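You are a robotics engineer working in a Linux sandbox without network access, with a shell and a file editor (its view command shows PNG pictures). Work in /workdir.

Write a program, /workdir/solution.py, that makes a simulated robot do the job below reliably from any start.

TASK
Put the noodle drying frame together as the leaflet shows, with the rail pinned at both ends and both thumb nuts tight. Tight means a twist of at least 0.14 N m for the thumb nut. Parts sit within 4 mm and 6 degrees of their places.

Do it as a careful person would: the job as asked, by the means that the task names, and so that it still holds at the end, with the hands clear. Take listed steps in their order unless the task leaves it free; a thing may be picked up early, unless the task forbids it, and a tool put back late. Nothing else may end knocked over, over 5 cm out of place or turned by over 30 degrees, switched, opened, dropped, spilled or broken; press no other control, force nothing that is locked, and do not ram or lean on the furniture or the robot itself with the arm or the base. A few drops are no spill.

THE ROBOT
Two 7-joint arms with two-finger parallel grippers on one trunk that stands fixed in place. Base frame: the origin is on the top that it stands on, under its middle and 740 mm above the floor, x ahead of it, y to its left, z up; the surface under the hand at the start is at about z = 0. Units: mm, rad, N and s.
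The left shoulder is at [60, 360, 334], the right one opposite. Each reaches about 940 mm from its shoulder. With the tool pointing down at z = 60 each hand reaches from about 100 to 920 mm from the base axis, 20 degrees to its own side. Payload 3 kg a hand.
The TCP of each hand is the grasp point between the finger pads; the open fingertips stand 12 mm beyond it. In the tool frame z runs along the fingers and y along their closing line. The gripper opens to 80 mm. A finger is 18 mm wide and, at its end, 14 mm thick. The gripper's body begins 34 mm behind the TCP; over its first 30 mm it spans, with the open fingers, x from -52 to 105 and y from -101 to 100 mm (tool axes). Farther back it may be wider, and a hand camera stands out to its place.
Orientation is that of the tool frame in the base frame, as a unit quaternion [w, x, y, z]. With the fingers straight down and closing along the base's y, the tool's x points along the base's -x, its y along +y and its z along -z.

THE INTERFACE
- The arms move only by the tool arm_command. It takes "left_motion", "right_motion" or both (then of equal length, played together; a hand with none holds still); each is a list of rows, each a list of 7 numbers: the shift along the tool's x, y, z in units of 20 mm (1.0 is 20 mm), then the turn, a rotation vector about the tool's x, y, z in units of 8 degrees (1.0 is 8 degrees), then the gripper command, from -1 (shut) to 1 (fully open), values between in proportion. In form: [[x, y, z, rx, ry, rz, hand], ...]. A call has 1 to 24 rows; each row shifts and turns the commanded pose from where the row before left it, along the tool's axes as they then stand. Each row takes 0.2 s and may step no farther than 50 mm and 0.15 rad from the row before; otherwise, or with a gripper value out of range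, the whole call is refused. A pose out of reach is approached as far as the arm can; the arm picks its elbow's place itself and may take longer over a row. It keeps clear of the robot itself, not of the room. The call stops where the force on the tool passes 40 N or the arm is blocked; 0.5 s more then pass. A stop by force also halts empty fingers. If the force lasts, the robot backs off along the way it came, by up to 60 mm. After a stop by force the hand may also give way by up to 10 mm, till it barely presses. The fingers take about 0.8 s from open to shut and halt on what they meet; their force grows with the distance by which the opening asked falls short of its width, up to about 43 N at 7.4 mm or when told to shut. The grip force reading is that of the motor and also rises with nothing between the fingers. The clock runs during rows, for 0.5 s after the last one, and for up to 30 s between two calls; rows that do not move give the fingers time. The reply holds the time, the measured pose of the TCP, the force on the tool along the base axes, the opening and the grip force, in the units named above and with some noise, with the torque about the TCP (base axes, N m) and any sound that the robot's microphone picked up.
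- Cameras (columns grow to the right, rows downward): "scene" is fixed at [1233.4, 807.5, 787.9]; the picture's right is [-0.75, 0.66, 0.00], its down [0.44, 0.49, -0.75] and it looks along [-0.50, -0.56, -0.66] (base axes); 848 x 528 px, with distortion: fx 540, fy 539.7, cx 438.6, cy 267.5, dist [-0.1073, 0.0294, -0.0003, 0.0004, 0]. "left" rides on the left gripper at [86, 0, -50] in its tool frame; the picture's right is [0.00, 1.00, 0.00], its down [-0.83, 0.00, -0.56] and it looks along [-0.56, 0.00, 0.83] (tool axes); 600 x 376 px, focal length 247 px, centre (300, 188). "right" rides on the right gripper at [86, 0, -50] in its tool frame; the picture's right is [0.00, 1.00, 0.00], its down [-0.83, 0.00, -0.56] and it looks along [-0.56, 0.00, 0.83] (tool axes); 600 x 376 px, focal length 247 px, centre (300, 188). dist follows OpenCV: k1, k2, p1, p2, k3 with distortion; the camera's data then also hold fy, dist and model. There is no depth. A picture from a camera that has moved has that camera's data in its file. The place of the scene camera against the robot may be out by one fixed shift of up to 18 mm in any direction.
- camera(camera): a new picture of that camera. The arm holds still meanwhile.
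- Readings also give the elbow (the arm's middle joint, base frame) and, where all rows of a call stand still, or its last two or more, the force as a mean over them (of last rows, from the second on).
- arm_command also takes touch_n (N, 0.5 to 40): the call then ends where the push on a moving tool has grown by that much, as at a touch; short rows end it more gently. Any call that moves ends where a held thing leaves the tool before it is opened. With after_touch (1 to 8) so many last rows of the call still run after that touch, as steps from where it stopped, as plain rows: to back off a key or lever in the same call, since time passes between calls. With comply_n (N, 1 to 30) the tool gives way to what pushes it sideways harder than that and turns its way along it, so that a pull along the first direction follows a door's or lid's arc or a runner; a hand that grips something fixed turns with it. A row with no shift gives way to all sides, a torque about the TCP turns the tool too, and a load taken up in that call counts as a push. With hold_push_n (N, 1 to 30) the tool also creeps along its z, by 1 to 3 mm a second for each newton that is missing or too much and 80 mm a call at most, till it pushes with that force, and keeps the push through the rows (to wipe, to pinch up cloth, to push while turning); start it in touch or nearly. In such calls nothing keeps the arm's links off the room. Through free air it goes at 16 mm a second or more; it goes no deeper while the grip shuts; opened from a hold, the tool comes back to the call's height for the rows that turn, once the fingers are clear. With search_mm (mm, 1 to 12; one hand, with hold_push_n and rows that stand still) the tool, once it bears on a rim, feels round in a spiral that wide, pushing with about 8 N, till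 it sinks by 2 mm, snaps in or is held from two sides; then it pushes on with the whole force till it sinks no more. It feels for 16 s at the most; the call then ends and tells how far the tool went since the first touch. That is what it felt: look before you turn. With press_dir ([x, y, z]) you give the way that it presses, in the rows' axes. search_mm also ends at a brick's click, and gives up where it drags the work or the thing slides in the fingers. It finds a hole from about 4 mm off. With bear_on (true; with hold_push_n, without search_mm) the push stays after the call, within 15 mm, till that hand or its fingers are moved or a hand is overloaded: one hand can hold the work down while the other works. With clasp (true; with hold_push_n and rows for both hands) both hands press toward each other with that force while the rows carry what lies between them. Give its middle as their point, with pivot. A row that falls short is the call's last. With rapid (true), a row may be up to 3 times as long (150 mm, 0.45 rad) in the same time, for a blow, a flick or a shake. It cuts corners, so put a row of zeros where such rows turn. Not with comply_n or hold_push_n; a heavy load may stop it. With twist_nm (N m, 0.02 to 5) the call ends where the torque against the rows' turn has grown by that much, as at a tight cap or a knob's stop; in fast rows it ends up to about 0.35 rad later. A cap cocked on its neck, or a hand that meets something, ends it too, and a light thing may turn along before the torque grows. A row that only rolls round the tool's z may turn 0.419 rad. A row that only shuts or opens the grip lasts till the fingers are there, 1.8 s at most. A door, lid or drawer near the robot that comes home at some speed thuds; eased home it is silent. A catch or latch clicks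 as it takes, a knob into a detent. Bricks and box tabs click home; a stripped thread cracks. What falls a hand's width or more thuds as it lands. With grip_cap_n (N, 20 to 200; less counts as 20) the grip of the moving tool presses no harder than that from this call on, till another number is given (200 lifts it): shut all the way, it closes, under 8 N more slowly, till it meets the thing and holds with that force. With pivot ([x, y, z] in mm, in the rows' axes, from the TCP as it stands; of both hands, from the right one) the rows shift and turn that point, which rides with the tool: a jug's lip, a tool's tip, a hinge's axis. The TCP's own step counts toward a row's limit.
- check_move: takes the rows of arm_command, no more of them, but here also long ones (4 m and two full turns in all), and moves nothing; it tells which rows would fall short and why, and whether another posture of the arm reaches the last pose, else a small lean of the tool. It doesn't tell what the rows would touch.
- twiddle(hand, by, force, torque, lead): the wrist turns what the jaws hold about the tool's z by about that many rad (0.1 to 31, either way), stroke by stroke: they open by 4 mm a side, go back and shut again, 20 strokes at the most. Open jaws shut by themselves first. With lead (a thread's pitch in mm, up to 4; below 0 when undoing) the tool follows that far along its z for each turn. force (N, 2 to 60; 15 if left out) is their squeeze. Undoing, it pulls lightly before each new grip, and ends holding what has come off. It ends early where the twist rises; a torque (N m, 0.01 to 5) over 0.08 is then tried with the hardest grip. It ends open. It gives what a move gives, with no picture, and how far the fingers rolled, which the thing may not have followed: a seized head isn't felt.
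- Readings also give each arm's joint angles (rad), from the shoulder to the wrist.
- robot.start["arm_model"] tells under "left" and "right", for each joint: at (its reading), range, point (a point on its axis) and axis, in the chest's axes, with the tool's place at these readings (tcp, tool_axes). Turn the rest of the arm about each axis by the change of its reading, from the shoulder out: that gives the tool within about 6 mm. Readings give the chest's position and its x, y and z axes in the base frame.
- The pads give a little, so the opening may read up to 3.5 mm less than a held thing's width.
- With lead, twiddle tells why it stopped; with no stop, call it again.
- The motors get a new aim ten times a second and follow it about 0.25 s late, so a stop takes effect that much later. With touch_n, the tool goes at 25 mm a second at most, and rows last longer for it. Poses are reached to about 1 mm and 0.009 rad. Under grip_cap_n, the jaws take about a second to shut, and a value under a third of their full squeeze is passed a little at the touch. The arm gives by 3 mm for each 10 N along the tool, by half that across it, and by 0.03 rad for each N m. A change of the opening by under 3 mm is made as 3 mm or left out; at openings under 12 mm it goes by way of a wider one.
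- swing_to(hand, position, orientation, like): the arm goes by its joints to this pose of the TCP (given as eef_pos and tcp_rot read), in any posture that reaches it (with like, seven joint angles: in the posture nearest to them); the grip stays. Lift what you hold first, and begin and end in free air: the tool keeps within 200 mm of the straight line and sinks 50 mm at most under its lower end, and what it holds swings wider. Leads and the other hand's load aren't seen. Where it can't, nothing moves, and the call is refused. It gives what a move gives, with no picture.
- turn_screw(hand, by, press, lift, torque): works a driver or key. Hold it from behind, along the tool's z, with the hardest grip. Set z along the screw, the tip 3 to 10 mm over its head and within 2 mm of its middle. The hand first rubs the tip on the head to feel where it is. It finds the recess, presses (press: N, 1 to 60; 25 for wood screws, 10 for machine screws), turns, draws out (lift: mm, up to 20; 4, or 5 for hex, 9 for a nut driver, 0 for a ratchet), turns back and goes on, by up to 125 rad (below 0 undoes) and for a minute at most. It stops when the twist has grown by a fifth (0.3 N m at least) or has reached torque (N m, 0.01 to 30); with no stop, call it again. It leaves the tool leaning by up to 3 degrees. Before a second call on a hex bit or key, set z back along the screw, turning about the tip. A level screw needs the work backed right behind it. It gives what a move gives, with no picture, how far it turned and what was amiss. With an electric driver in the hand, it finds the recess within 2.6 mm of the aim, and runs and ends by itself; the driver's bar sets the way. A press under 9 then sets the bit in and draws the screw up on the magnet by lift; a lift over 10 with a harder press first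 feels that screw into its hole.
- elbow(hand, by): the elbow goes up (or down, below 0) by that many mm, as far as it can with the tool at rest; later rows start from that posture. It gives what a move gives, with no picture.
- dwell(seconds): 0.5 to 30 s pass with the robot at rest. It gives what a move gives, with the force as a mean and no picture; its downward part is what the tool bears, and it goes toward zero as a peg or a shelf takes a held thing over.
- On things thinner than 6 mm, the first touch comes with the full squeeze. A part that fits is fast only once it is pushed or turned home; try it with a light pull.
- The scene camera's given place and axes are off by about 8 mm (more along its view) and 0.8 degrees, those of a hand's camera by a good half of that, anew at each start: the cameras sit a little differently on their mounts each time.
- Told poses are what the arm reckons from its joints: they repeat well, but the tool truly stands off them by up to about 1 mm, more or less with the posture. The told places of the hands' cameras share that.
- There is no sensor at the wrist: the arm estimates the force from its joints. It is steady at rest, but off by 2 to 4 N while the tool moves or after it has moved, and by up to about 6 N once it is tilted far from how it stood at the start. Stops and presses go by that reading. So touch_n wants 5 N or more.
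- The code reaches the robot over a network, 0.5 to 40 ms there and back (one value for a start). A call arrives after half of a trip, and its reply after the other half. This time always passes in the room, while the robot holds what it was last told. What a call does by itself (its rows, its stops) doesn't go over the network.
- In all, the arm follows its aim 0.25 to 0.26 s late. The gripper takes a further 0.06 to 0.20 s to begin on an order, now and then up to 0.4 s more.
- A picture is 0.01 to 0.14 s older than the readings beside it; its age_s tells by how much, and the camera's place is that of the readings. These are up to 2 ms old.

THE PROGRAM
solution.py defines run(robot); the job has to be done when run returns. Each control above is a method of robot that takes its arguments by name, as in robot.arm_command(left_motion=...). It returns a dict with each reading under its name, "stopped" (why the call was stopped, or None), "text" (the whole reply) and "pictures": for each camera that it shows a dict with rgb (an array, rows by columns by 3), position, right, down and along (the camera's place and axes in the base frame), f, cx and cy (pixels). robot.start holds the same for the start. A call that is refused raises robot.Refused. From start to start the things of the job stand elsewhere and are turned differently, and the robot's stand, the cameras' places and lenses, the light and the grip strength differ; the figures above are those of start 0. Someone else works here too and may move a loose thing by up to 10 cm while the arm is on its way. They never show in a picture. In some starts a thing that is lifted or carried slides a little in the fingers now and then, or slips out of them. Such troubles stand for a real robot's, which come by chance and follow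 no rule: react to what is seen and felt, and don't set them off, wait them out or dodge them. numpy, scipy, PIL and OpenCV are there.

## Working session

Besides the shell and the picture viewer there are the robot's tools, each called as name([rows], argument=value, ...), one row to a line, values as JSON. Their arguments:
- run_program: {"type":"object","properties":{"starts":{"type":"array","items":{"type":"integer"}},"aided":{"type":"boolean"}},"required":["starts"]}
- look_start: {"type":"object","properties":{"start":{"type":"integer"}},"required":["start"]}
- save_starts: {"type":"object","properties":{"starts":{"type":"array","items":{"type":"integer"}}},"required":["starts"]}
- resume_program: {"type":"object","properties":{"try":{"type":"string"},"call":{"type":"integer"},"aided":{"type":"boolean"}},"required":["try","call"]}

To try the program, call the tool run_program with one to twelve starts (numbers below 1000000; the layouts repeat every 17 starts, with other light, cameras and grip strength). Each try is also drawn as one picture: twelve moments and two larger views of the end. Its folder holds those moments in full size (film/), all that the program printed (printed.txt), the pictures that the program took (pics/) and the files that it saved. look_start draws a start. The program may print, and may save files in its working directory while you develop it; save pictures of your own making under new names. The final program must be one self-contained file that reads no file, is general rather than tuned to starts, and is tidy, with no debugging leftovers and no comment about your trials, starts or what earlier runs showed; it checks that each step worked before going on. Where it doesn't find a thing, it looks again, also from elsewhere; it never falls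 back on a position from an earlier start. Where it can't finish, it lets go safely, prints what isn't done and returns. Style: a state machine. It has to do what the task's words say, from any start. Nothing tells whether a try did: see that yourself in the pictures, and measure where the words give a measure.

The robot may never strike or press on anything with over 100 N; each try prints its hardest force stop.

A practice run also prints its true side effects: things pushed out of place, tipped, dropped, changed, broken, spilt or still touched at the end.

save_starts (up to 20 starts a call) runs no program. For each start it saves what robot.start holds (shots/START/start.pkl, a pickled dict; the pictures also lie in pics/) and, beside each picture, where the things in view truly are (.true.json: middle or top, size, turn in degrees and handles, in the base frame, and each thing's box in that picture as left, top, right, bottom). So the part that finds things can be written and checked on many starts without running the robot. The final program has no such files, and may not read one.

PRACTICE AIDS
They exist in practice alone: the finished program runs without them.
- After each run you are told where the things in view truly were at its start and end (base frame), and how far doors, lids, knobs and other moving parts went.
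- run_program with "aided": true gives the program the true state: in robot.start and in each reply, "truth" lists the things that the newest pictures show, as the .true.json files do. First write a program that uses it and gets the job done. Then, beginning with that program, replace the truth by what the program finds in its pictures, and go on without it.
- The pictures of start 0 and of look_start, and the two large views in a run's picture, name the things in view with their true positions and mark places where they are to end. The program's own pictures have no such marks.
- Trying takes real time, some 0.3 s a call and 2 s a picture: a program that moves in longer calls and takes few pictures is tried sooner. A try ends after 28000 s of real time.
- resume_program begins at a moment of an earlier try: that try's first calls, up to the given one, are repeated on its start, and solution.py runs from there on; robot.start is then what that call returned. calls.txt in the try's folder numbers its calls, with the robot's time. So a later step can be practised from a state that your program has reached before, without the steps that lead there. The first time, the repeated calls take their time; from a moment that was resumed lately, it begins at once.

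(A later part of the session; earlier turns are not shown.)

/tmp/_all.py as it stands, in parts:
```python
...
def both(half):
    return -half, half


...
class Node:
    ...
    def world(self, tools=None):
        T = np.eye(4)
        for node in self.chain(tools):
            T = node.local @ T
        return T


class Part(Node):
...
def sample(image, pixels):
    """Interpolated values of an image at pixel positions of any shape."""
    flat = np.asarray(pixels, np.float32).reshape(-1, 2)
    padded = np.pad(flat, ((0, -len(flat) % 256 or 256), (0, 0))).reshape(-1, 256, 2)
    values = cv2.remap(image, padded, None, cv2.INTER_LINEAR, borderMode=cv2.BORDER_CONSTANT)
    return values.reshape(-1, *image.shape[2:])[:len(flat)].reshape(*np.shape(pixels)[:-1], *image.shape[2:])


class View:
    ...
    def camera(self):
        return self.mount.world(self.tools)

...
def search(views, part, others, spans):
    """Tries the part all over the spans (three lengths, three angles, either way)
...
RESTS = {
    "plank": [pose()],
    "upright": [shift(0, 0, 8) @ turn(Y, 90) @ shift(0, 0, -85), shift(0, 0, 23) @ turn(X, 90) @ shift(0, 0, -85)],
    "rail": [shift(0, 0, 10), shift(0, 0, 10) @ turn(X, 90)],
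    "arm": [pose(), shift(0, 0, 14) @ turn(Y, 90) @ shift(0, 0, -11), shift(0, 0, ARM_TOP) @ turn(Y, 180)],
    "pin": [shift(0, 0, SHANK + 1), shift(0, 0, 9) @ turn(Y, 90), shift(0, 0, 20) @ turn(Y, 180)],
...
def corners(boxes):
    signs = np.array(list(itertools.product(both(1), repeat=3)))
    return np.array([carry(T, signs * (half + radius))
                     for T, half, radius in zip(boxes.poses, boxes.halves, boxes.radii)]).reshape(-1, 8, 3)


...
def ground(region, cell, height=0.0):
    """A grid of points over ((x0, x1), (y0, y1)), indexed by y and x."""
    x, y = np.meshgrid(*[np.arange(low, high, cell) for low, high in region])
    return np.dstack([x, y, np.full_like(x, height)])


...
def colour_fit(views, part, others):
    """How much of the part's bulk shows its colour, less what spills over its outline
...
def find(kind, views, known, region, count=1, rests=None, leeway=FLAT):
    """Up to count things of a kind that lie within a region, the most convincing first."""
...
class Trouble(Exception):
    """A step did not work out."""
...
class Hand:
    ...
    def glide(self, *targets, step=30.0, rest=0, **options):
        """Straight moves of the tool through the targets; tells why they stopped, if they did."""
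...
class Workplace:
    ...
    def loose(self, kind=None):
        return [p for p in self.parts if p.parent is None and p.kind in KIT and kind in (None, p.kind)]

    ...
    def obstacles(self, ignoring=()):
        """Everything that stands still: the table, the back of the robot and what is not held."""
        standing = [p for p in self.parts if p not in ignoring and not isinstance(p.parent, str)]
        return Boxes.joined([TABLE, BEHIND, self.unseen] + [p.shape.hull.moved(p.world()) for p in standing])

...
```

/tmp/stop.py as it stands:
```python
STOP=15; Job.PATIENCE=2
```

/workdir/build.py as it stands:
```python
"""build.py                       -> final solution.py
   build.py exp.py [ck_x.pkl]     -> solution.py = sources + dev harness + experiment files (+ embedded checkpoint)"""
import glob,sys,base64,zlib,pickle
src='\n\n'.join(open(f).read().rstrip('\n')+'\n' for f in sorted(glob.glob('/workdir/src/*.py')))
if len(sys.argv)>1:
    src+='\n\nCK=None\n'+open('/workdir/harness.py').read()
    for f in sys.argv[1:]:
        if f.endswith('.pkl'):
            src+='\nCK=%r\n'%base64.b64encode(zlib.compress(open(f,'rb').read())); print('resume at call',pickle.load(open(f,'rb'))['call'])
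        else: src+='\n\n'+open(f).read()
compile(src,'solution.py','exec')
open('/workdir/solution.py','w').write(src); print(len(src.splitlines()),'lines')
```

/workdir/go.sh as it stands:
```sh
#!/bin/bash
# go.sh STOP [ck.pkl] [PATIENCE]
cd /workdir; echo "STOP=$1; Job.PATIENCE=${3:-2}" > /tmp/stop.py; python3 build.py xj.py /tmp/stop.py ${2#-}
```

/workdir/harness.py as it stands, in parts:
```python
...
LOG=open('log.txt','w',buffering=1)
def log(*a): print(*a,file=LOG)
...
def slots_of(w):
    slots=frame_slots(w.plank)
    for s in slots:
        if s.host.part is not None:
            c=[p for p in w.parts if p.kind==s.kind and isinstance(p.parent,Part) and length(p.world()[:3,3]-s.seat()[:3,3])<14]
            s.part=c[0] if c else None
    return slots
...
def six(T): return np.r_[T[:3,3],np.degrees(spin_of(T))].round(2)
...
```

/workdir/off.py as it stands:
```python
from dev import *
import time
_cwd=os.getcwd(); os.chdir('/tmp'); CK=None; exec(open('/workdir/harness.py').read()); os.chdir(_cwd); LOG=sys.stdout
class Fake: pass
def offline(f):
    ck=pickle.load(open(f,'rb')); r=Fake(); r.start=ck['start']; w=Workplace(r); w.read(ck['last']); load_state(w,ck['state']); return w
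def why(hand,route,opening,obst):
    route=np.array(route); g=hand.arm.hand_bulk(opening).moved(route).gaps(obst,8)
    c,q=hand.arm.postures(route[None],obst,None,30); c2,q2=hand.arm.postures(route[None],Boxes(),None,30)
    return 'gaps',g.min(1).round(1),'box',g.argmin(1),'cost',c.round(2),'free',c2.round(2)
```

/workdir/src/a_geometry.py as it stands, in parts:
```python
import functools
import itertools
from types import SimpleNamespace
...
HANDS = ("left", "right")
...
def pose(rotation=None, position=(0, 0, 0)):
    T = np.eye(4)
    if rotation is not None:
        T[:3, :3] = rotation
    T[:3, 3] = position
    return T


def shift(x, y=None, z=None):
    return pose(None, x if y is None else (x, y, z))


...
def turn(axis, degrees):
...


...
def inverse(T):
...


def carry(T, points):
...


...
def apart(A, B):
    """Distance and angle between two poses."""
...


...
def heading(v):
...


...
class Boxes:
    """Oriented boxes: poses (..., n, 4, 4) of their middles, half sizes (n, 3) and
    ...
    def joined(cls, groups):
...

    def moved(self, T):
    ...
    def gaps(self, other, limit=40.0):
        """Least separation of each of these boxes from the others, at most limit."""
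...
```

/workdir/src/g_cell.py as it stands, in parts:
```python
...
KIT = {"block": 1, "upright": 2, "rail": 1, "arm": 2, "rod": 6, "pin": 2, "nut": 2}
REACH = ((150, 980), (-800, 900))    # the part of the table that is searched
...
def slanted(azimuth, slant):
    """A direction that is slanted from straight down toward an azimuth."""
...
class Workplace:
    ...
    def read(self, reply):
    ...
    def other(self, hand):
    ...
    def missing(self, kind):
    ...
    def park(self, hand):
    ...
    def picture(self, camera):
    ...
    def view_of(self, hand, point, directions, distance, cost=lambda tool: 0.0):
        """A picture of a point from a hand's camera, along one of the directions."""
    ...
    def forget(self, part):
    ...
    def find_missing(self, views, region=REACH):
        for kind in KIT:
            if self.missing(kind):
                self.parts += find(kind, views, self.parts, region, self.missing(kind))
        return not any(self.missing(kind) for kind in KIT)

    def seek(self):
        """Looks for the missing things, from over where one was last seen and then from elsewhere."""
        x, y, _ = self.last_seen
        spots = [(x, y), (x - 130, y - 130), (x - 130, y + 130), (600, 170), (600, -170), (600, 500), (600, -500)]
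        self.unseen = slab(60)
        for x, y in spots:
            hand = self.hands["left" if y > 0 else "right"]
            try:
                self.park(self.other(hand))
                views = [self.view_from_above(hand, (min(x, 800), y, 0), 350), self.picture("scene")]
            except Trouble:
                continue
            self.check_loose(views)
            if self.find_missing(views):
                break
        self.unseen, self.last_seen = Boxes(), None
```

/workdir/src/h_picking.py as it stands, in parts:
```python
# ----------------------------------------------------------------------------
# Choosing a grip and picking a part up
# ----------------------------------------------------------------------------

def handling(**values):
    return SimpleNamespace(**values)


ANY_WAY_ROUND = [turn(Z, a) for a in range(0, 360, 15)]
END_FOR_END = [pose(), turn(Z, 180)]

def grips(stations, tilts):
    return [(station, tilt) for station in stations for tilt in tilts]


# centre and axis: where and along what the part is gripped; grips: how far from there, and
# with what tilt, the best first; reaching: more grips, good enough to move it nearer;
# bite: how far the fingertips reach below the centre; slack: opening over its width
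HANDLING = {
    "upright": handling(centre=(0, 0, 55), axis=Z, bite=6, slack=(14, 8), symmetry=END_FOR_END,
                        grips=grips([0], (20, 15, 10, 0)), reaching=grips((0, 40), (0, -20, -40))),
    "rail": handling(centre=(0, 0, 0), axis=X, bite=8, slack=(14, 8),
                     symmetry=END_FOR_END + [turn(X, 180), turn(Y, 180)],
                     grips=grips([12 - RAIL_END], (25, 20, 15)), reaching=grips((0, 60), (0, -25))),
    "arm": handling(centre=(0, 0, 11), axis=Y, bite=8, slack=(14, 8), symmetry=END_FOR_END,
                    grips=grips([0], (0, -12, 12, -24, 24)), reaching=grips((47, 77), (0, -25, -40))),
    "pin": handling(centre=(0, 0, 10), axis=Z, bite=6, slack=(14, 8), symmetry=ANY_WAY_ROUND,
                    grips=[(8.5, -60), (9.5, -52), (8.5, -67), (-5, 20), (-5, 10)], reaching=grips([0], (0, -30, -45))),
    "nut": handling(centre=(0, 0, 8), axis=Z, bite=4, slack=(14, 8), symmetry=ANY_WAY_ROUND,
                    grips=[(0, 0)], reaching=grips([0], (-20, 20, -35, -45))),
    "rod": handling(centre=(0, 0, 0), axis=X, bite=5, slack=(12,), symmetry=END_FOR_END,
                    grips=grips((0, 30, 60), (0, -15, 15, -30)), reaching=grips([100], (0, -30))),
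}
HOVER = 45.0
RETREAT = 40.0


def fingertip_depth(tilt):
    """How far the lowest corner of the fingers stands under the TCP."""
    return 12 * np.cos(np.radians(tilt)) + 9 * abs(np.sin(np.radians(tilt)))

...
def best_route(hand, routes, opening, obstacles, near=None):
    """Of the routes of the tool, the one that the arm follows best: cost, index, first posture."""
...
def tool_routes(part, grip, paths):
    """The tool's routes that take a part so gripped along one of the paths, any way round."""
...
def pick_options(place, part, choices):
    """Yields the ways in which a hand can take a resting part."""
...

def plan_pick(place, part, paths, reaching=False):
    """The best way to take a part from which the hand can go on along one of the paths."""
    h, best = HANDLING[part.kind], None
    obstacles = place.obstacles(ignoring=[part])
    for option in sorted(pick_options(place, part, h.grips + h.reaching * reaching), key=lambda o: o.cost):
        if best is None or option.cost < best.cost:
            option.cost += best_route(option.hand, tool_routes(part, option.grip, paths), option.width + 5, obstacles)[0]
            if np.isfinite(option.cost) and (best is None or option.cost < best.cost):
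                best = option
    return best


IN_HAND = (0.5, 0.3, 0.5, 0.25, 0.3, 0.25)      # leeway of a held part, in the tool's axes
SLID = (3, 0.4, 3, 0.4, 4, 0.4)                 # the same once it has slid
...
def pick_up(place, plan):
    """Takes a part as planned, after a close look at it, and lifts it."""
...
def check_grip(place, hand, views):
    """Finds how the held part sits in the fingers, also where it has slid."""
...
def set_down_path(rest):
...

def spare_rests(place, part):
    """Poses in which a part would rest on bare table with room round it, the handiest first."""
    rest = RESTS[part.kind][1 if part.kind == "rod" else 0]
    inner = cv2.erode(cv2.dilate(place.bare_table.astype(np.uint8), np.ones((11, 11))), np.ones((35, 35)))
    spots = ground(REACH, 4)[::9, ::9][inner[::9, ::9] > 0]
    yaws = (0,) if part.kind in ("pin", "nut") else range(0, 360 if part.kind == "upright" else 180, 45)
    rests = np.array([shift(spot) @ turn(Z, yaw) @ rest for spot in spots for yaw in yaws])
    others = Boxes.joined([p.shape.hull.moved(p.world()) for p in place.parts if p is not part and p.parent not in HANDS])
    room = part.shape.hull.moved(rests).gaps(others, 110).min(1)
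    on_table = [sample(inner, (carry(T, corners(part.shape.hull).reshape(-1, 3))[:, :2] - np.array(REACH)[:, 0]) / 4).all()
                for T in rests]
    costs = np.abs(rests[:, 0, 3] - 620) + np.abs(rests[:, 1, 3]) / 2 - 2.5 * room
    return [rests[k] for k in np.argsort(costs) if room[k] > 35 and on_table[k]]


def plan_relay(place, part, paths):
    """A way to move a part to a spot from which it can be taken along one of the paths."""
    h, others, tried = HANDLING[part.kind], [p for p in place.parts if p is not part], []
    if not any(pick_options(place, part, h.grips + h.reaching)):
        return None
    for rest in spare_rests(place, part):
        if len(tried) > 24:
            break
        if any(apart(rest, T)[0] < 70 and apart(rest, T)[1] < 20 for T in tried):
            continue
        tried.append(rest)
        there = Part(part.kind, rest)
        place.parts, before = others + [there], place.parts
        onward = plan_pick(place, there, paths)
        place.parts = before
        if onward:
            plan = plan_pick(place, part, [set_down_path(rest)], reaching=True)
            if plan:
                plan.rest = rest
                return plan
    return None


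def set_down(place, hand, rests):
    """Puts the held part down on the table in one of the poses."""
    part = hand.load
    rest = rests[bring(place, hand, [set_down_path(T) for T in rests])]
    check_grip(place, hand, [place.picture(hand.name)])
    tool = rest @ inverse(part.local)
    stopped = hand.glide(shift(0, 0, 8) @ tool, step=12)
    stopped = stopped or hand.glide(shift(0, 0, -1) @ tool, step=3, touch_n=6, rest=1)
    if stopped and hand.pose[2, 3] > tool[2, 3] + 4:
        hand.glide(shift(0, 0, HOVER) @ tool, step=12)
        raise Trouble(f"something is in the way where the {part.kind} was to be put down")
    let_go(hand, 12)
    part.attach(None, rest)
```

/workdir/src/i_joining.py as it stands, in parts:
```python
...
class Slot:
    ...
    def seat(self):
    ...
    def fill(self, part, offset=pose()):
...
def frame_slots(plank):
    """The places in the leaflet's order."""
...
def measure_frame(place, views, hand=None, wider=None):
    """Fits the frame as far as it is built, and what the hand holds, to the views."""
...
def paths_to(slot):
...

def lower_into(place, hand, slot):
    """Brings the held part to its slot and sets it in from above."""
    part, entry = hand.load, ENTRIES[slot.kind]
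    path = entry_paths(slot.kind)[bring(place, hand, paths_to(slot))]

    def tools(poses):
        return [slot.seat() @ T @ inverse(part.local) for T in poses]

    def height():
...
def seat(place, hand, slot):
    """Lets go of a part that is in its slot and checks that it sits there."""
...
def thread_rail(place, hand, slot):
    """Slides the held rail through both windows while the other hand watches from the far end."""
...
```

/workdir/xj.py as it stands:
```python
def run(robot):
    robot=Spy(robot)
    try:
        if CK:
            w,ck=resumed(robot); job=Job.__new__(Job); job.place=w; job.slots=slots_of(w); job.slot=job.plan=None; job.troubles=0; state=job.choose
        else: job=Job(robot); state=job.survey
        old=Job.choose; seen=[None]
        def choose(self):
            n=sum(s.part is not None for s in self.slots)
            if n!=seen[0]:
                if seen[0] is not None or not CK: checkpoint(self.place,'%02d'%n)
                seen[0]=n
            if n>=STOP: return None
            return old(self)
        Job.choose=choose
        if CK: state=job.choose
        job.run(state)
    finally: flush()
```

```bash
cd /workdir && cat > t_.py <<'E'
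from off import *
w=offline('runs/023_start2/ck_08.pkl'); slots=slots_of(w); slot=[s for s in slots if not s.part][0]; print(slot.kind,six(slot.seat()))
part=w.loose('nut')[0]; print(six(part.local)); h=HANDLING['nut']
for o in pick_options(w,part,h.grips+h.reaching): print(o.hand.name,round(o.cost,2),six(o.grip))
t=time.time(); R=spare_rests(w,part); print(len(R),time.time()-t,[r[:2,3] for r in R[:10]])
paths=paths_to(slot)
there=Part('nut',R[0]); w.parts.remove(part); w.parts.append(there)
for o in pick_options(w,there,h.grips): 
    print(o.hand.name,o.cost, best_route(o.hand,tool_routes(there,o.grip,paths),30,w.obstacles([there]))[0])
    print(why(o.hand,tool_routes(there,o.grip,paths)[0],30,w.obstacles([there])))
E
python3 t_.py
```

```text
nut [661.1  270.54 220.1    0.32   0.44  82.31]
[832.54  66.51   0.35  -0.01  -0.     0.05]
287 0.033179283142089844 [array([ 618., -440.]), array([798.,  28.]), array([834.,  28.]), array([ 618., -476.]), array([ 654., -440.]), array([798.,  64.]), array([762.,  -8.]), array([798.,  -8.]), array([ 582., -440.]), array([834.,  64.])]
right 0.05057312257703038 inf
('gaps', array([8., 8., 8., 8., 8., 8.]), 'box', array([0, 0, 0, 0, 0, 0]), 'cost', array([inf]), 'free', array([inf]))
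```

```bash
cd /workdir && python3 - <<'E'
p='src/a_geometry.py'; s=open(p).read()
s=s.replace("import functools\n","import copy\nimport functools\n")
open(p,'w').write(s)

p='src/h_picking.py'; s=open(p).read()
a=s.index("def plan_pick("); b=s.index("IN_HAND = ")
s=s[:a]+'''def best_option(place, options, paths):
    """Of the ways to take a part, the best from which the hand can go on along one of the paths."""
    best = None
    for option in sorted(options, key=lambda o: o.cost):
        if best is None or option.cost < best.cost:
            routes = tool_routes(option.part, option.grip, paths)
            cost = option.cost + best_route(option.hand, routes, option.width + 5, place.obstacles([option.part]))[0]
            if np.isfinite(cost) and (best is None or cost < best.cost):
                best = SimpleNamespace(**{**vars(option), "cost": cost})
    return best


def plan_pick(place, part, paths):
    return best_option(place, pick_options(place, part, HANDLING[part.kind].grips), paths)


'''+s[b:]
a=s.index("def spare_rests("); b=s.index("def set_down(")
s=s[:a]+'''def spare_rests(place, part):
    """Poses in which a part would rest on bare table with room round it, the handiest first."""
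    rest = RESTS[part.kind][1 if part.kind == "rod" else 0]
    inner = cv2.erode(cv2.dilate(place.bare_table.astype(np.uint8), np.ones((11, 11))), np.ones((35, 35)))
    spots = ground(REACH, 4)[::9, ::9][inner[::9, ::9] > 0]
    yaws = (0,) if part.kind in ("pin", "nut") else range(0, 360 if part.kind == "upright" else 180, 45)
    rests = np.array([shift(spot) @ turn(Z, yaw) @ rest for spot in spots for yaw in yaws])
    others = Boxes.joined([p.shape.hull.moved(p.world()) for p in place.parts if p is not part and p.parent not in HANDS])
    room = part.shape.hull.moved(rests).gaps(others, 110).min(1)
    stretch = np.min([np.linalg.norm(rests[:, :2, 3] - h.arm.points[0, :2], axis=1) for h in place.hands.values()], 0)
    way = np.linalg.norm(rests[:, :2, 3] - part.world(place.tools())[:2, 3], axis=1)
    chosen = []
    for k in np.argsort(way / 3 + 2 * np.maximum(np.abs(stretch - 570) - 110, 0) - 2 * room):
        outline = carry(rests[k], corners(part.shape.hull).reshape(-1, 3))[:, :2]
        if (room[k] > 35 and sample(inner, (outline - np.array(REACH)[:, 0]) / 4).all()
                and not any(distance < 70 and angle < 20 for distance, angle in (apart(rests[k], T) for T in chosen))):
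            chosen.append(rests[k])
            if len(chosen) == 24:
                break
    return chosen


def plan_relay(place, part, paths, future=None):
    """A way to move a part to a spot from which it can be taken along one of the
    paths, once things stand as they do in the future workplace."""
    h, future = HANDLING[part.kind], copy.copy(future or place)
    options = list(pick_options(place, part, h.grips + h.reaching))
    others = [p for p in future.parts if p is not part]
    for rest in spare_rests(place, part) if options else ():
        future.parts = others + [Part(part.kind, rest)]
        plan = best_option(place, options, [set_down_path(rest)])
        if plan and plan_pick(future, future.parts[-1], paths):
            plan.rest = rest
            return plan
    return None


'''+s[b:]
s=s.replace('''grips=[(0, 0)], reaching=grips([0], (-20, 20, -35, -45))),''','''grips=[(0, 0)], reaching=grips([0], (-15, 15, -25, -35, -45))),''')
open(p,'w').write(s)

p='src/i_joining.py'; s=open(p).read()
s=s.replace('''def lower_into(''','''def foresee(place, kind):
    """The workplace as it will be when a kind of part is due, and that kind's slots."""
    future, slots = copy.copy(place), frame_slots(place.plank)
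    earlier = list(itertools.takewhile(lambda slot: slot.kind != kind, slots))
    for slot in earlier:
        slot.fill(Part(slot.kind, pose()))
    future.parts = [p for p in place.parts if all(p.kind != s.kind for s in earlier)] + [s.part for s in earlier]
    return future, [slot for slot in slots if slot.kind == kind]


def plan_fetching(place):
    """A way to move nearer, before the frame is in the way, a part that would be out of reach."""
    for kind in ("nut", "pin", "arm"):
        future, slots = foresee(place, kind)
        paths = [path for slot in slots for path in paths_to(slot)]
        for part in place.loose(kind):
            plan = not plan_pick(future, part, paths) and plan_relay(place, part, paths, future)
            if plan:
                return plan
    return None


def plan_step(place, slots):
    """The best way to fill one of the slots, else to bring a part nearer for that."""
    for planner, slot in itertools.product((plan_pick, plan_relay), slots):
        plans = [plan for part in place.loose(slot.kind) if (plan := planner(place, part, paths_to(slot)))]
        if plans:
            return min(plans, key=lambda plan: plan.cost), slot
    raise Trouble(f"no {slots[0].kind} can be taken to its place")


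def lower_into(''')
s+='''

# ----------------------------------------------------------------------------
# Checking the frame
# ----------------------------------------------------------------------------

def look_at_frame(place):
    """Pictures of the frame from over both of its ends and from the scene camera."""
    frame, views = place.plank.local, []
    for side in both(1):
        outward = side * frame[:3, 0]
        directions = [slanted(heading(-outward) + aside, slant) for aside in (-40, 0, 40) for slant in (25, 40)]
        for hand in sorted(place.hands.values(), key=lambda h: (h.parked, -h.side * outward[1])):
            try:
                place.park(place.other(hand))
                views.append(place.view_of(hand, carry(frame, (side * 40, 0, 170)), directions, 300))
                break
            except Trouble:
                continue
    return views + [place.picture("scene")]


def inspect_frame(place, slots):
    """Measures the frame afresh and tells which of its parts are not there."""
    views = look_at_frame(place)
    for slot in slots:
        if slot.kind == "rod":
            search(views, slot.part, place.parts, (16, 0, 0, 0, 0, 0))
    result = measure_frame(place, views)
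    for slot in slots:
        print('  inspect',slot.kind,six(inverse(slot.offset)@slot.part.local),round(result.share[slot.part],2),round(result.amount[slot.part]),np.round(colour_fit(views,slot.part,place.parts),2),file=LOG)
    print('  plank',six(place.plank.local),result.share[place.plank],file=LOG)
    return []
'''
open(p,'w').write(s)

open('src/j_job.py','w').write('''# ----------------------------------------------------------------------------
# The job as a state machine: each state does one step and returns the next state
# ----------------------------------------------------------------------------

class Job:
    PATIENCE = 6        # troubles in a row after which the job is given up

    def __init__(self, robot):
        self.place = Workplace(robot)
        self.slots, self.slot, self.plan = [], None, None
        self.troubles, self.fetches = 0, 0

    def run(self, state):
        while state:
            try:
                print('STATE',state.__name__,file=LOG)
                state = state()
            except Trouble as trouble:
                print(f"Trouble: {trouble}.")
                print('TROUBLE',trouble,file=LOG)
                self.troubles += 1
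                state = self.recover if self.troubles <= self.PATIENCE else None

    def empty(self):
        return [slot for slot in self.slots if not slot.part]

    def survey(self):
        self.place.survey()
        self.slots = frame_slots(self.place.plank)
        return self.choose

    def choose(self):
        place, empty = self.place, self.empty()
        if not empty:
            return self.inspect
        if place.last_seen is not None or any(place.missing(slot.kind) for slot in empty):
            place.seek()
        self.plan = empty == self.slots and self.fetches < 6 and plan_fetching(place)
        if self.plan:
            self.fetches += 1
        else:
            self.plan, self.slot = plan_step(place, [slot for slot in empty if slot.kind == empty[0].kind])
        print('PLAN',self.plan.part.kind,self.plan.hand.name,round(self.plan.cost,2),self.plan.part.local[:3,3],six(self.plan.grip),self.plan.rest is not None and self.plan.rest[:3,3],'cpu',round(_time.process_time(),1),file=LOG)
        return self.pick

    def pick(self):
        pick_up(self.place, self.plan)
        return self.join if self.plan.rest is None else self.relay

    def relay(self):
        set_down(self.place, self.plan.hand, [self.plan.rest])
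        return self.choose

    def join(self):
        place, hand = self.place, self.plan.hand
        check_grip(place, hand, [place.picture(hand.name)])
        if self.slot.kind == "rail":
            thread_rail(place, hand, self.slot)
        else:
            lower_into(place, hand, self.slot)
            (screw_on if self.slot.kind == "nut" else seat)(place, hand, self.slot)
        self.troubles = 0
        return self.choose

    def recover(self):
        place = self.place
        if not self.slots:
            return self.survey
        for hand in place.hands.values():
            if hand.load and hand.gap < 3:
                place.forget(hand.load)
                hand.load = None
                hand.glide(hand.aim @ shift(0, 0, -RETREAT), step=12)
            elif hand.load:
                hand.held_width = hand.gap
                set_down(place, hand, spare_rests(place, hand.load))
        return self.choose

    def inspect(self):
        inspect_frame(self.place, [slot for slot in self.slots if slot.part])
        return self.finish

    def finish(self):
        for hand in self.place.hands.values():
            self.place.park(hand)
        print("The frame is together.")


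def run(robot):
    job = Job(robot)
    job.run(job.survey)
''')
p='src/g_cell.py'; s=open(p).read()
s=s.replace("""        x, y, _ = self.last_seen
        spots = [(x, y), (x - 130, y - 130), (x - 130, y + 130), (600, 170), (600, -170), (600, 500), (600, -500)]
""","""        spots = [(750, 170), (600, -170), (600, 500), (600, -500), (350, 500), (350, -500), (750, -100)]
        if self.last_seen is not None:
            x, y, _ = self.last_seen
            spots = [(x, y), (x - 130, y - 130), (x - 130, y + 130)] + spots
""")
s=s.replace("""            if self.missing(kind):
                self.parts += find(kind, views, self.parts, region, self.missing(kind))
        return not any(self.missing(kind) for kind in KIT)""","""            if self.missing(kind):
                self.parts += find(kind, views, self.parts, region, self.missing(kind))
        return not any(self.missing(kind) for kind in KIT if kind != "block")""")
open(p,'w').write(s)
p='xj.py'; s=open(p).read()
s=s.replace("job.troubles=0;","job.troubles=job.fetches=0;").replace("if n>=STOP: return None","if n>=STOP and n<15: return None")
open(p,'w').write(s)
E
cat > t_.py <<'E'
from off import *
w=offline('runs/008_start2/ck_survey.pkl')
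t=time.time(); p=plan_fetching(w); print(time.time()-t, p and (p.part.kind,p.part.local[:3,3],p.hand.name,p.cost,six(p.grip),p.rest[:3,3]))
E
python3 t_.py
```

```text
2.6591556072235107 ('nut', array([832.54,  66.51,   0.35]), 'left', np.float64(1.215454682352203), array([   0.  ,   -0.  ,   18.68, -175.73,    0.  ,  -38.95]), array([474., -80.,   0.]))
```

```bash
cd /workdir && ./go.sh 15 - 3
```

```text
2179 lines
```

run_program(starts=[0,1,3,4,5,6], aided=true)

```text
start 0: the program ran to its end; ended at 302 s after 178 calls; force stops 0; side effects: none; picture: runs/024_start0/film.png
truly, at the start (base frame, mm): frame plank middle [641.0, 121.0, 14.0], turned 84.0 degrees; frame upright middle [718.0, 329.0, 8.0], turned 1.0 degrees; notched arm middle [669.0, 643.0, 11.0], turned 90.0 degrees; locking pin middle [787.0, 139.0, 9.0], turned -140.0 degrees; frame upright middle [710.0, 417.0, 8.0], turned 14.0 degrees; notched arm middle [657.0, 548.0, 11.0], turned 70.0 degrees; locking pin middle [833.0, 271.0, 24.0], turned -141.0 degrees; frame rail middle [750.0, 127.0, 10.0], turned 87.0 degrees; drying rod middle [611.0, -346.0, 16.0], turned 167.0 degrees; drying rod middle [620.0, -307.0, 16.0], turned 167.0 degrees; drying rod middle [631.0, -264.0, 16.0], turned 167.0 degrees; drying rod middle [640.0, -223.0, 16.0], turned 167.0 degrees; drying rod middle [650.0, -182.0, 16.0], turned 167.0 degrees; drying rod middle [659.0, -141.0, 16.0], turned 167.0 degrees; thumb nut middle [870.0, 23.0, 8.0], turned 16.0 degrees; thumb nut middle [838.0, 87.0, 8.0], turned 0.0 degrees
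truly, at the end (base frame, mm): frame plank middle [600.0, 80.0, 14.0], turned 85.0 degrees; frame upright middle [363.0, 643.0, 8.0], turned -44.0 degrees; notched arm middle [669.0, 643.0, 11.0], turned 90.0 degrees; locking pin middle [787.0, 139.0, 9.0], turned -140.0 degrees; frame upright middle [710.0, 417.0, 8.0], turned 14.0 degrees; notched arm middle [657.0, 548.0, 11.0], turned 70.0 degrees; locking pin middle [833.0, 271.0, 24.0], turned -141.0 degrees; frame rail middle [750.0, 127.0, 10.0], turned 87.0 degrees; drying rod middle [611.0, -346.0, 16.0], turned 167.0 degrees; drying rod middle [620.0, -307.0, 16.0], turned 167.0 degrees; drying rod middle [631.0, -264.0, 16.0], turned 167.0 degrees; drying rod middle [640.0, -223.0, 16.0], turned 167.0 degrees; drying rod middle [650.0, -182.0, 16.0], turned 167.0 degrees; drying rod middle [659.0, -141.0, 16.0], turned 167.0 degrees; thumb nut middle [511.0, 460.0, 8.0], turned -179.0 degrees; thumb nut middle [511.0, 171.0, 8.0], turned -60.0 degrees
Trouble: the upright does not go in.
Trouble: the upright does not go in.
Trouble: the upright does not go in.
Trouble: the upright has slipped out of the fingers.

start 1: the program crashed; ended at 0 s after 1 calls; force stops 0; side effects: none; picture: runs/024_start1/film.png
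truly, at the start (base frame, mm): frame plank middle [630.0, 128.0, 14.0], turned 84.0 degrees; frame upright middle [630.0, 364.0, 8.0], turned -6.0 degrees; notched arm middle [683.0, 531.0, 11.0], turned 98.0 degrees; locking pin middle [844.0, 123.0, 24.0], turned -23.0 degrees; frame upright middle [736.0, 450.0, 8.0], turned 1.0 degrees; notched arm middle [718.0, 643.0, 11.0], turned -103.0 degrees; locking pin middle [831.0, 294.0, 24.0], turned -75.0 degrees; frame rail middle [751.0, 101.0, 10.0], turned 87.0 degrees; drying rod middle [587.0, -319.0, 16.0], turned 179.0 degrees; drying rod middle [588.0, -279.0, 16.0], turned 179.0 degrees; drying rod middle [589.0, -235.0, 16.0], turned 179.0 degrees; drying rod middle [590.0, -193.0, 16.0], turned 179.0 degrees; drying rod middle [591.0, -151.0, 16.0], turned 179.0 degrees; drying rod middle [592.0, -109.0, 16.0], turned 179.0 degrees; thumb nut middle [836.0, -82.0, 8.0], turned 78.0 degrees; thumb nut middle [801.0, 71.0, 8.0], turned -14.0 degrees
truly, at the end (base frame, mm): frame plank middle [630.0, 128.0, 14.0], turned 84.0 degrees; frame upright middle [630.0, 364.0, 8.0], turned -6.0 degrees; notched arm middle [683.0, 531.0, 11.0], turned 98.0 degrees; locking pin middle [844.0, 123.0, 24.0], turned -23.0 degrees; frame upright middle [736.0, 450.0, 8.0], turned 1.0 degrees; notched arm middle [718.0, 643.0, 11.0], turned -103.0 degrees; locking pin middle [831.0, 294.0, 24.0], turned -75.0 degrees; frame rail middle [751.0, 101.0, 10.0], turned 87.0 degrees; drying rod middle [587.0, -319.0, 16.0], turned 179.0 degrees; drying rod middle [588.0, -279.0, 16.0], turned 179.0 degrees; drying rod middle [589.0, -235.0, 16.0], turned 179.0 degrees; drying rod middle [590.0, -193.0, 16.0], turned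 179.0 degrees; drying rod middle [591.0, -151.0, 16.0], turned 179.0 degrees; drying rod middle [592.0, -109.0, 16.0], turned 179.0 degrees; thumb nut middle [836.0, -82.0, 8.0], turned 78.0 degrees; thumb nut middle [801.0, 71.0, 8.0], turned -14.0 degrees
Traceback (most recent call last):
  File "solution.py", line 2175, in run
    job.run(state)
    ~~~~~~~^^^^^^^
  File "solution.py", line 1996, in run
    state = state()
  File "solution.py", line 2007, in survey
    self.place.survey()
    ~~~~~~~~~~~~~~~~~^^
  File "solution.py", line 1338, in survey
    hand.glide(shift(0, 0, max(0, 380 - hand.pose[2, 3])) @ hand.pose, step=45)
    ~~~~~~~~~~^^^^^^^^^^^^^^^^^^^^^^^^^^^^^^^^^^^^^^^^^^^^^^^^^^^^^^^^^^^^^^^^^
  File "solution.py", line 1181, in glide
    stopped = self.call("arm_command", **{f"{self.name}_motion": rows}, **options)["stopped"]
              ~~~~~~~~~^^^^^^^^^^^^^^^^^^^^^^^^^^^^^^^^^^^^^^^^^^^^^^^^^^^^^^^^^^^
  File "solution.py", line 2121, in _call
    flush(); return _oldcall(self,control,**a)
                    ~~~~~~~~^^^^^^^^^^^^^^^^^^
  File "solution.py", line 1154, in call
    reply = getattr(self.robot, control)(**arguments)
  File "solution.py", line 2085, in g
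    try: r=f(**a)
           ~^^^^^
Refused: 1.0025 is not a number from -1 to 1

start 3: the program ran to its end; ended at 640 s after 331 calls; force stops 0; side effects: nr nut1 is still touched; picture: runs/024_start3/film.png
truly, at the start (base frame, mm): frame plank middle [563.0, 115.0, 14.0], turned -94.0 degrees; frame upright middle [735.0, 324.0, 8.0], turned 4.0 degrees; notched arm middle [648.0, 491.0, 11.0], turned 81.0 degrees; locking pin middle [811.0, 72.0, 24.0], turned -95.0 degrees; frame upright middle [705.0, 407.0, 8.0], turned -1.0 degrees; notched arm middle [736.0, 644.0, 11.0], turned -25.0 degrees; locking pin middle [807.0, 256.0, 24.0], turned 110.0 degrees; frame rail middle [729.0, 111.0, 10.0], turned -94.0 degrees; drying rod middle [635.0, -354.0, 16.0], turned 167.0 degrees; drying rod middle [643.0, -315.0, 16.0], turned 167.0 degrees; drying rod middle [653.0, -272.0, 16.0], turned 167.0 degrees; drying rod middle [662.0, -231.0, 16.0], turned 167.0 degrees; drying rod middle [671.0, -190.0, 16.0], turned 167.0 degrees; drying rod middle [681.0, -149.0, 16.0], turned 167.0 degrees; thumb nut middle [814.0, -42.0, 8.0], turned 158.0 degrees; thumb nut middle [830.0, 15.0, 8.0], turned -40.0 degrees
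truly, at the end (base frame, mm): frame plank middle [564.0, 114.0, 14.0], turned -95.0 degrees; frame upright middle [573.0, 229.0, 118.0], turned -95.0 degrees; notched arm middle [574.0, 229.0, 209.0], turned 85.0 degrees; frame upright middle [554.0, -1.0, 118.0], turned -96.0 degrees; notched arm middle [555.0, -1.0, 209.0], turned -97.0 degrees; locking pin middle [552.0, -22.0, 101.0], turned -90.0 degrees; frame rail middle [563.0, 112.0, 97.0], turned -95.0 degrees; drying rod middle [635.0, -354.0, 16.0], turned 167.0 degrees; drying rod middle [643.0, -315.0, 16.0], turned 167.0 degrees; drying rod middle [653.0, -272.0, 16.0], turned 167.0 degrees; drying rod middle [662.0, -231.0, 16.0], turned 167.0 degrees; drying rod middle [671.0, -190.0, 16.0], turned 167.0 degrees; drying rod middle [681.0, -149.0, 16.0], turned 167.0 degrees; thumb nut middle [689.0, -511.0, 64.0], turned 113.0 degrees; thumb nut middle [554.0, -1.0, 228.0], turned -119.0 degrees; rod holder middle [657.0, -253.0, 8.0], turned 77.0 degrees
Trouble: no nut can be taken to its place.
Trouble: no nut can be taken to its place.
Trouble: the nut cannot be brought to its place as it is held.
Trouble: the nut cannot be brought to its place as it is held.

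start 4: the program ran to its end; ended at 1056 s after 536 calls; force stops 0; side effects: none; picture: runs/024_start4/film.png
truly, at the start (base frame, mm): frame plank middle [385.0, -127.0, 14.0], turned -84.0 degrees; frame upright middle [439.0, 116.0, 8.0], turned 13.0 degrees; notched arm middle [420.0, 272.0, 11.0], turned 90.0 degrees; locking pin middle [519.0, 45.0, 24.0], turned -21.0 degrees; frame upright middle [447.0, 207.0, 8.0], turned 6.0 degrees; notched arm middle [288.0, 415.0, 11.0], turned 105.0 degrees; locking pin middle [598.0, 114.0, 24.0], turned -104.0 degrees; frame rail middle [502.0, -160.0, 10.0], turned 90.0 degrees; drying rod middle [425.0, -568.0, 16.0], turned -179.0 degrees; drying rod middle [424.0, -529.0, 16.0], turned -179.0 degrees; drying rod middle [423.0, -485.0, 16.0], turned -179.0 degrees; drying rod middle [422.0, -443.0, 16.0], turned -179.0 degrees; drying rod middle [421.0, -401.0, 16.0], turned -179.0 degrees; drying rod middle [420.0, -359.0, 16.0], turned -179.0 degrees; thumb nut middle [583.0, -216.0, 8.0], turned 2.0 degrees; thumb nut middle [584.0, -148.0, 8.0], turned -72.0 degrees
truly, at the end (base frame, mm): frame plank middle [387.0, -126.0, 14.0], turned -84.0 degrees; frame upright middle [398.0, -241.0, 118.0], turned -83.0 degrees; notched arm middle [398.0, -240.0, 209.0], turned 97.0 degrees; frame upright middle [375.0, -12.0, 118.0], turned -86.0 degrees; notched arm middle [376.0, -12.0, 209.0], turned -86.0 degrees; locking pin middle [373.0, 8.0, 101.0], turned 57.0 degrees; frame rail middle [386.0, -125.0, 97.0], turned 96.0 degrees; drying rod middle [478.0, -116.0, 217.0], turned -84.0 degrees; drying rod middle [449.0, -126.0, 217.0], turned -84.0 degrees; drying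 rod middle [419.0, -128.0, 217.0], turned -84.0 degrees; drying rod middle [355.0, -132.0, 217.0], turned -84.0 degrees; drying rod middle [326.0, -135.0, 217.0], turned -84.0 degrees; drying rod middle [296.0, -136.0, 217.0], turned -84.0 degrees; thumb nut middle [375.0, -12.0, 228.0], turned 21.0 degrees; thumb nut middle [398.0, -241.0, 228.0], turned -155.0 degrees
Trouble: the plank is not in view.
Trouble: something has been moved.
Trouble: something has been moved.
The frame is together.

start 5: the program ran to its end; ended at 1006 s after 504 calls; force stops 0; side effects: none; picture: runs/024_start5/film.png
truly, at the start (base frame, mm): frame plank middle [591.0, 135.0, 14.0], turned 104.0 degrees; frame upright middle [687.0, 360.0, 8.0], turned 9.0 degrees; notched arm middle [843.0, 459.0, 11.0], turned -176.0 degrees; locking pin middle [777.0, 270.0, 24.0], turned 166.0 degrees; frame upright middle [660.0, 474.0, 8.0], turned 0.0 degrees; notched arm middle [631.0, 707.0, 11.0], turned -165.0 degrees; locking pin middle [879.0, 316.0, 24.0], turned -168.0 degrees; frame rail middle [726.0, 143.0, 10.0], turned 87.0 degrees; drying rod middle [646.0, -307.0, 16.0], turned 169.0 degrees; drying rod middle [654.0, -268.0, 16.0], turned 169.0 degrees; drying rod middle [662.0, -225.0, 16.0], turned 169.0 degrees; drying rod middle [671.0, -183.0, 16.0], turned 169.0 degrees; drying rod middle [679.0, -142.0, 16.0], turned 169.0 degrees; drying rod middle [687.0, -101.0, 16.0], turned 169.0 degrees; thumb nut middle [778.0, 138.0, 8.0], turned -87.0 degrees; thumb nut middle [803.0, 59.0, 8.0], turned 100.0 degrees
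truly, at the end (base frame, mm): frame plank middle [593.0, 134.0, 14.0], turned 104.0 degrees; frame upright middle [621.0, 23.0, 118.0], turned -77.0 degrees; notched arm middle [564.0, 245.0, 209.0], turned 103.0 degrees; locking pin middle [559.0, 265.0, 101.0], turned 166.0 degrees; frame upright middle [564.0, 246.0, 118.0], turned -77.0 degrees; notched arm middle [621.0, 23.0, 209.0], turned 103.0 degrees; locking pin middle [625.0, 6.0, 101.0], turned 91.0 degrees; frame rail middle [592.0, 135.0, 97.0], turned 104.0 degrees; drying rod middle [652.0, 152.0, 217.0], turned -76.0 degrees; drying rod middle [533.0, 120.0, 217.0], turned -76.0 degrees; drying rod middle [561.0, 128.0, 217.0], turned -76.0 degrees; drying rod middle [681.0, 160.0, 217.0], turned -76.0 degrees; drying rod middle [623.0, 144.0, 217.0], turned 104.0 degrees; drying rod middle [503.0, 113.0, 217.0], turned 104.0 degrees; thumb nut middle [564.0, 246.0, 228.0], turned -54.0 degrees; thumb nut middle [621.0, 23.0, 228.0], turned 20.0 degrees
The frame is together.

start 6: the program ran to its end; ended at 1019 s after 610 calls; force stops 0; side effects: none; picture: runs/024_start6/film.png
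truly, at the start (base frame, mm): frame plank middle [643.0, 164.0, 14.0], turned 97.0 degrees; frame upright middle [672.0, 366.0, 8.0], turned 5.0 degrees; notched arm middle [682.0, 545.0, 11.0], turned 95.0 degrees; locking pin middle [860.0, 127.0, 24.0], turned 61.0 degrees; frame upright middle [703.0, 453.0, 8.0], turned -3.0 degrees; notched arm middle [523.0, 675.0, 11.0], turned -136.0 degrees; locking pin middle [813.0, 303.0, 24.0], turned 20.0 degrees; frame rail middle [755.0, 142.0, 10.0], turned 89.0 degrees; drying rod middle [657.0, -324.0, 16.0], turned 178.0 degrees; drying rod middle [659.0, -284.0, 16.0], turned 178.0 degrees; drying rod middle [661.0, -240.0, 16.0], turned 178.0 degrees; drying rod middle [663.0, -198.0, 16.0], turned 178.0 degrees; drying rod middle [665.0, -156.0, 16.0], turned 178.0 degrees; drying rod middle [666.0, -114.0, 16.0], turned 178.0 degrees; thumb nut middle [822.0, -23.0, 8.0], turned 51.0 degrees; thumb nut middle [806.0, 98.0, 8.0], turned 103.0 degrees
truly, at the end (base frame, mm): frame plank middle [642.0, 179.0, 14.0], turned 97.0 degrees; frame upright middle [657.0, 65.0, 118.0], turned -84.0 degrees; notched arm middle [656.0, 66.0, 209.0], turned 97.0 degrees; locking pin middle [659.0, 47.0, 101.0], turned 172.0 degrees; frame upright middle [627.0, 294.0, 118.0], turned -84.0 degrees; notched arm middle [627.0, 293.0, 209.0], turned 96.0 degrees; locking pin middle [626.0, 312.0, 101.0], turned 6.0 degrees; frame rail middle [642.0, 179.0, 97.0], turned 97.0 degrees; drying rod middle [550.0, 171.0, 217.0], turned -83.0 degrees; drying rod middle [610.0, 175.0, 217.0], turned -83.0 degrees; drying rod middle [580.0, 173.0, 217.0], turned -83.0 degrees; drying rod middle [673.0, 188.0, 217.0],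 turned -83.0 degrees; drying rod middle [704.0, 184.0, 217.0], turned -83.0 degrees; drying rod middle [733.0, 190.0, 217.0], turned 97.0 degrees; thumb nut middle [657.0, 65.0, 228.0], turned 56.0 degrees; thumb nut middle [627.0, 294.0, 228.0], turned -167.0 degrees
The frame is together.
```

```bash
cd /workdir; cat > sm.sh <<'E'
#!/bin/bash
# sm.sh glob : short summary of runs
for d in /workdir/runs/$1; do echo "== $(basename $d) $(grep -c . $d/calls.txt) calls, last ck $(grep CHECKPOINT $d/log.txt | tail -1 | cut -d' ' -f2-)"; grep -n -e TROUBLE -e SLID -e "FRAME MOVED" -e REFUSED -e leant -e "stopped in" $d/log.txt | sed -E 's/(left|right) joints allow a turn[^]]*\]( \| )?//; s, +, ,g' | cut -c1-${2:-170} | head -${3:-14}; done
E
chmod +x sm.sh; ./sm.sh "02[4-9]*"
```

```text
== 024_start0 178 calls, last ck 00 call 27 cpu 16.5
81:#49 t=86.8 arm_c l [510.5, 170.9, 18.8] F[0.2, 0.0, 2.2] gap 24.1 {'touch_n': 6, 'rows': 4} stopped in row 4 (left hand): the force on the tool changed by as much as w
82: stopped in row 4 (left hand): the force on the tool changed by as much as was asked; the commanded pose now lies on the row's line, as far along as the tool got
113:#65 t=111.3 arm_c l [510.8, 460.0, 18.7] F[0.7, -1.5, 1.7] gap 24.1 {'touch_n': 6, 'rows': 4} stopped in row 4 (left hand): the force on the tool changed by as much a
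114: stopped in row 4 (left hand): the force on the tool changed by as much as was asked; the commanded pose now lies on the row's line, as far along as the tool got
148:#82 t=137.8 arm_c l [631.8, 13.2, 109.2] F[1.1, -2.9, -1.2] gap 45.9 {'touch_n': 16, 'rows': 22} stopped in row 20 (left hand): the force on the tool changed by as mu
149: stopped in row 20 (left hand): the force on the tool changed by as much as was asked; the commanded pose now lies on the row's line, as far along as the tool got
150:entered upright stopped in row 20 (left hand): the force on the tool changed by as much as was asked; the commanded pose now lies on the row's line, as far along as t
158:#86 t=145.2 arm_c l [629.8, 12.8, 109.3] F[-0.3, -1.6, -1.7] gap 45.9 {'touch_n': 16, 'rows': 22} stopped in row 20 (left hand): the force on the tool changed by as m
159: stopped in row 20 (left hand): the force on the tool changed by as much as was asked; the commanded pose now lies on the row's line, as far along as the tool got
160:entered upright stopped in row 20 (left hand): the force on the tool changed by as much as was asked; the commanded pose now lies on the row's line, as far along as t
168:#90 t=152.2 arm_c l [632.2, 12.3, 109.6] F[0.6, -1.3, 0.7] gap 45.9 {'touch_n': 16, 'rows': 22} stopped in row 18 (left hand): the force on the tool changed by as muc
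169: stopped in row 18 (left hand): the force on the tool changed by as much as was asked; the commanded pose now lies on the row's line, as far along as the tool got
170:entered upright stopped in row 18 (left hand): the force on the tool changed by as much as was asked; the commanded pose now lies on the row's line, as far along as t
178:#94 t=159.7 arm_c l [632.2, 11.4, 109.4] F[0.7, -1.5, 0.0] gap 45.9 {'touch_n': 16, 'rows': 22} stopped in row 19 (left hand): the force on the tool changed by as muc
== 024_start1  calls, last ck 
2:REFUSED arm_command 1.0025 is not a number from -1 to 1 0 0 [0.101, -0.262, 0.108, 2.4, 0.033, 1.0, 0.188]
== 024_start3 329 calls, last ck 08 call 307 cpu 41.9
390:REFUSED swing_to it found no way there; nothing moved [ 604. -219. 232.] [ 0.63 1.03 0.5 0.8 -0.58 1.38 -0.57] [-0.173, 0.939, 0.168, 1.408, 1.173, 1.0, 0.955]
392:REFUSED swing_to it found no way there; nothing moved [ 604. -219. 232.] [ 0.63 1.03 0.5 0.8 -0.58 1.38 -0.57] [0.229, 0.986, 0.33, 1.103, 0.302, 1.194, 0.195]
652:TROUBLE no nut can be taken to its place
655:TROUBLE no nut can be taken to its place
676:TROUBLE the nut cannot be brought to its place as it is held
708:TROUBLE the nut cannot be brought to its place as it is held
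== 024_start4 534 calls, last ck 15 call 524 cpu 71.0
21:TROUBLE the plank is not in view
93:#56 t=91.0 arm_c r [582.4, -692.5, 16.7] F[-0.1, 0.2, 1.0] gap 24.0 {'touch_n': 6, 'rows': 4} stopped in row 4 (right hand): the force on the tool changed by as much a
94: stopped in row 4 (right hand): the force on the tool changed by as much as was asked; the commanded pose now lies on the row's line, as far along as the tool got
126:FRAME MOVED [ 385.08 -126.8 0. 0. 0. 95.72] [ 386.28 -123.61 0.01 -0. -0. 94.73]
219:REFUSED swing_to it found no way there; nothing moved [ 490. -428. 440.] [-1.41 -0.04 1.17 1.77 0.16 1.95 -1.84] [-1.225, 0.721, 1.065, 2.525, -0.737, 0.421, -1.129]
527:TROUBLE something has been moved
604:REFUSED swing_to it found no way there; nothing moved [514. 98. 173.] [-0.77 0.38 1.27 2.5 0.8 0.16 1.16] [-1.033, 0.281, 1.031, 2.787, 2.272, -0.314, 1.082]
914:TROUBLE something has been moved
== 024_start5 504 calls, last ck 15 call 497 cpu 84.7
108:#60 t=112.7 arm_c l [618.8, 30.4, 83.2] F[-0.6, 3.3, -0.4] gap 45.8 {'touch_n': 10, 'rows': 5} stopped in row 5 (left hand): the force on the tool changed by as much 
109: stopped in row 5 (left hand): the force on the tool changed by as much as was asked; the commanded pose now lies on the row's line, as far along as the tool got
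197:#101 t=167.6 arm_c l [473.8, 567.7, 14.0] F[-2.5, 0.6, 1.6] gap 19.8 {'touch_n': 6, 'rows': 4} stopped in row 4 (left hand): the force on the tool changed by as much 
198: stopped in row 4 (left hand): the force on the tool changed by as much as was asked; the commanded pose now lies on the row's line, as far along as the tool got
476:#230 t=299.0 arm_c l [474.8, -75.4, 45.6] F[-3.1, 3.1, 2.2] gap 16.5 {'touch_n': 6, 'rows': 4} stopped in row 4 (left hand): the force on the tool changed by as much 
477: stopped in row 4 (left hand): the force on the tool changed by as much as was asked; the commanded pose now lies on the row's line, as far along as the tool got
560:#270 t=356.1 arm_c l [623.5, 23.2, 234.1] F[-1.6, 1.1, 3.2] gap 27.6 {'touch_n': 16, 'rows': 22} stopped in row 20 (left hand): the force on the tool changed by as mu
561: stopped in row 20 (left hand): the force on the tool changed by as much as was asked; the commanded pose now lies on the row's line, as far along as the tool got
562:entered arm stopped in row 20 (left hand): the force on the tool changed by as much as was asked; the commanded pose now lies on the row's line, as far along as the t
617:#295 t=397.5 arm_c l [564.1, 245.7, 233.0] F[-2.9, 0.6, 1.6] gap 27.7 {'touch_n': 16, 'rows': 22} stopped in row 21 (left hand): the force on the tool changed by as m
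618: stopped in row 21 (left hand): the force on the tool changed by as much as was asked; the commanded pose now lies on the row's line, as far along as the tool got
620:entered arm stopped in row 21 (left hand): the force on the tool changed by as much as was asked; the commanded pose now lies on the row's line, as far along as the t
== 024_start6 610 calls, last ck 15 call 602 cpu 85.4
103:#59 t=102.5 arm_c l [401.1, -43.6, 17.4] F[3.1, -1.1, -0.4] gap 23.0 {'touch_n': 6, 'rows': 4} stopped in row 4 (left hand): the force on the tool changed by as much 
104: stopped in row 4 (left hand): the force on the tool changed by as much as was asked; the commanded pose now lies on the row's line, as far along as the tool got
311:SLID [-124.32 -0.8 65.26 0.06 -155. -0.19] [-127.1 -0.92 65.76 -0.04 -154.67 -0.03]
447:SLID [-130.76 -0.76 57.99 -0.17 -158.04 -0.06] [-129.42 -1.25 55.5 0.07 -159.49 -0.08]
921:#434 t=630.8 arm_c r [511.4, -8.4, 18.1] F[0.7, -0.1, 0.9] gap 23.0 {'touch_n': 6, 'rows': 4} stopped in row 4 (right hand): the force on the tool changed by as much 
922: stopped in row 4 (right hand): the force on the tool changed by as much as was asked; the commanded pose now lies on the row's line, as far along as the tool gotgrep: /workdir/runs/024_start1/calls.txt: No such file or directory
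```

View /workdir/runs/024_start5/film.png

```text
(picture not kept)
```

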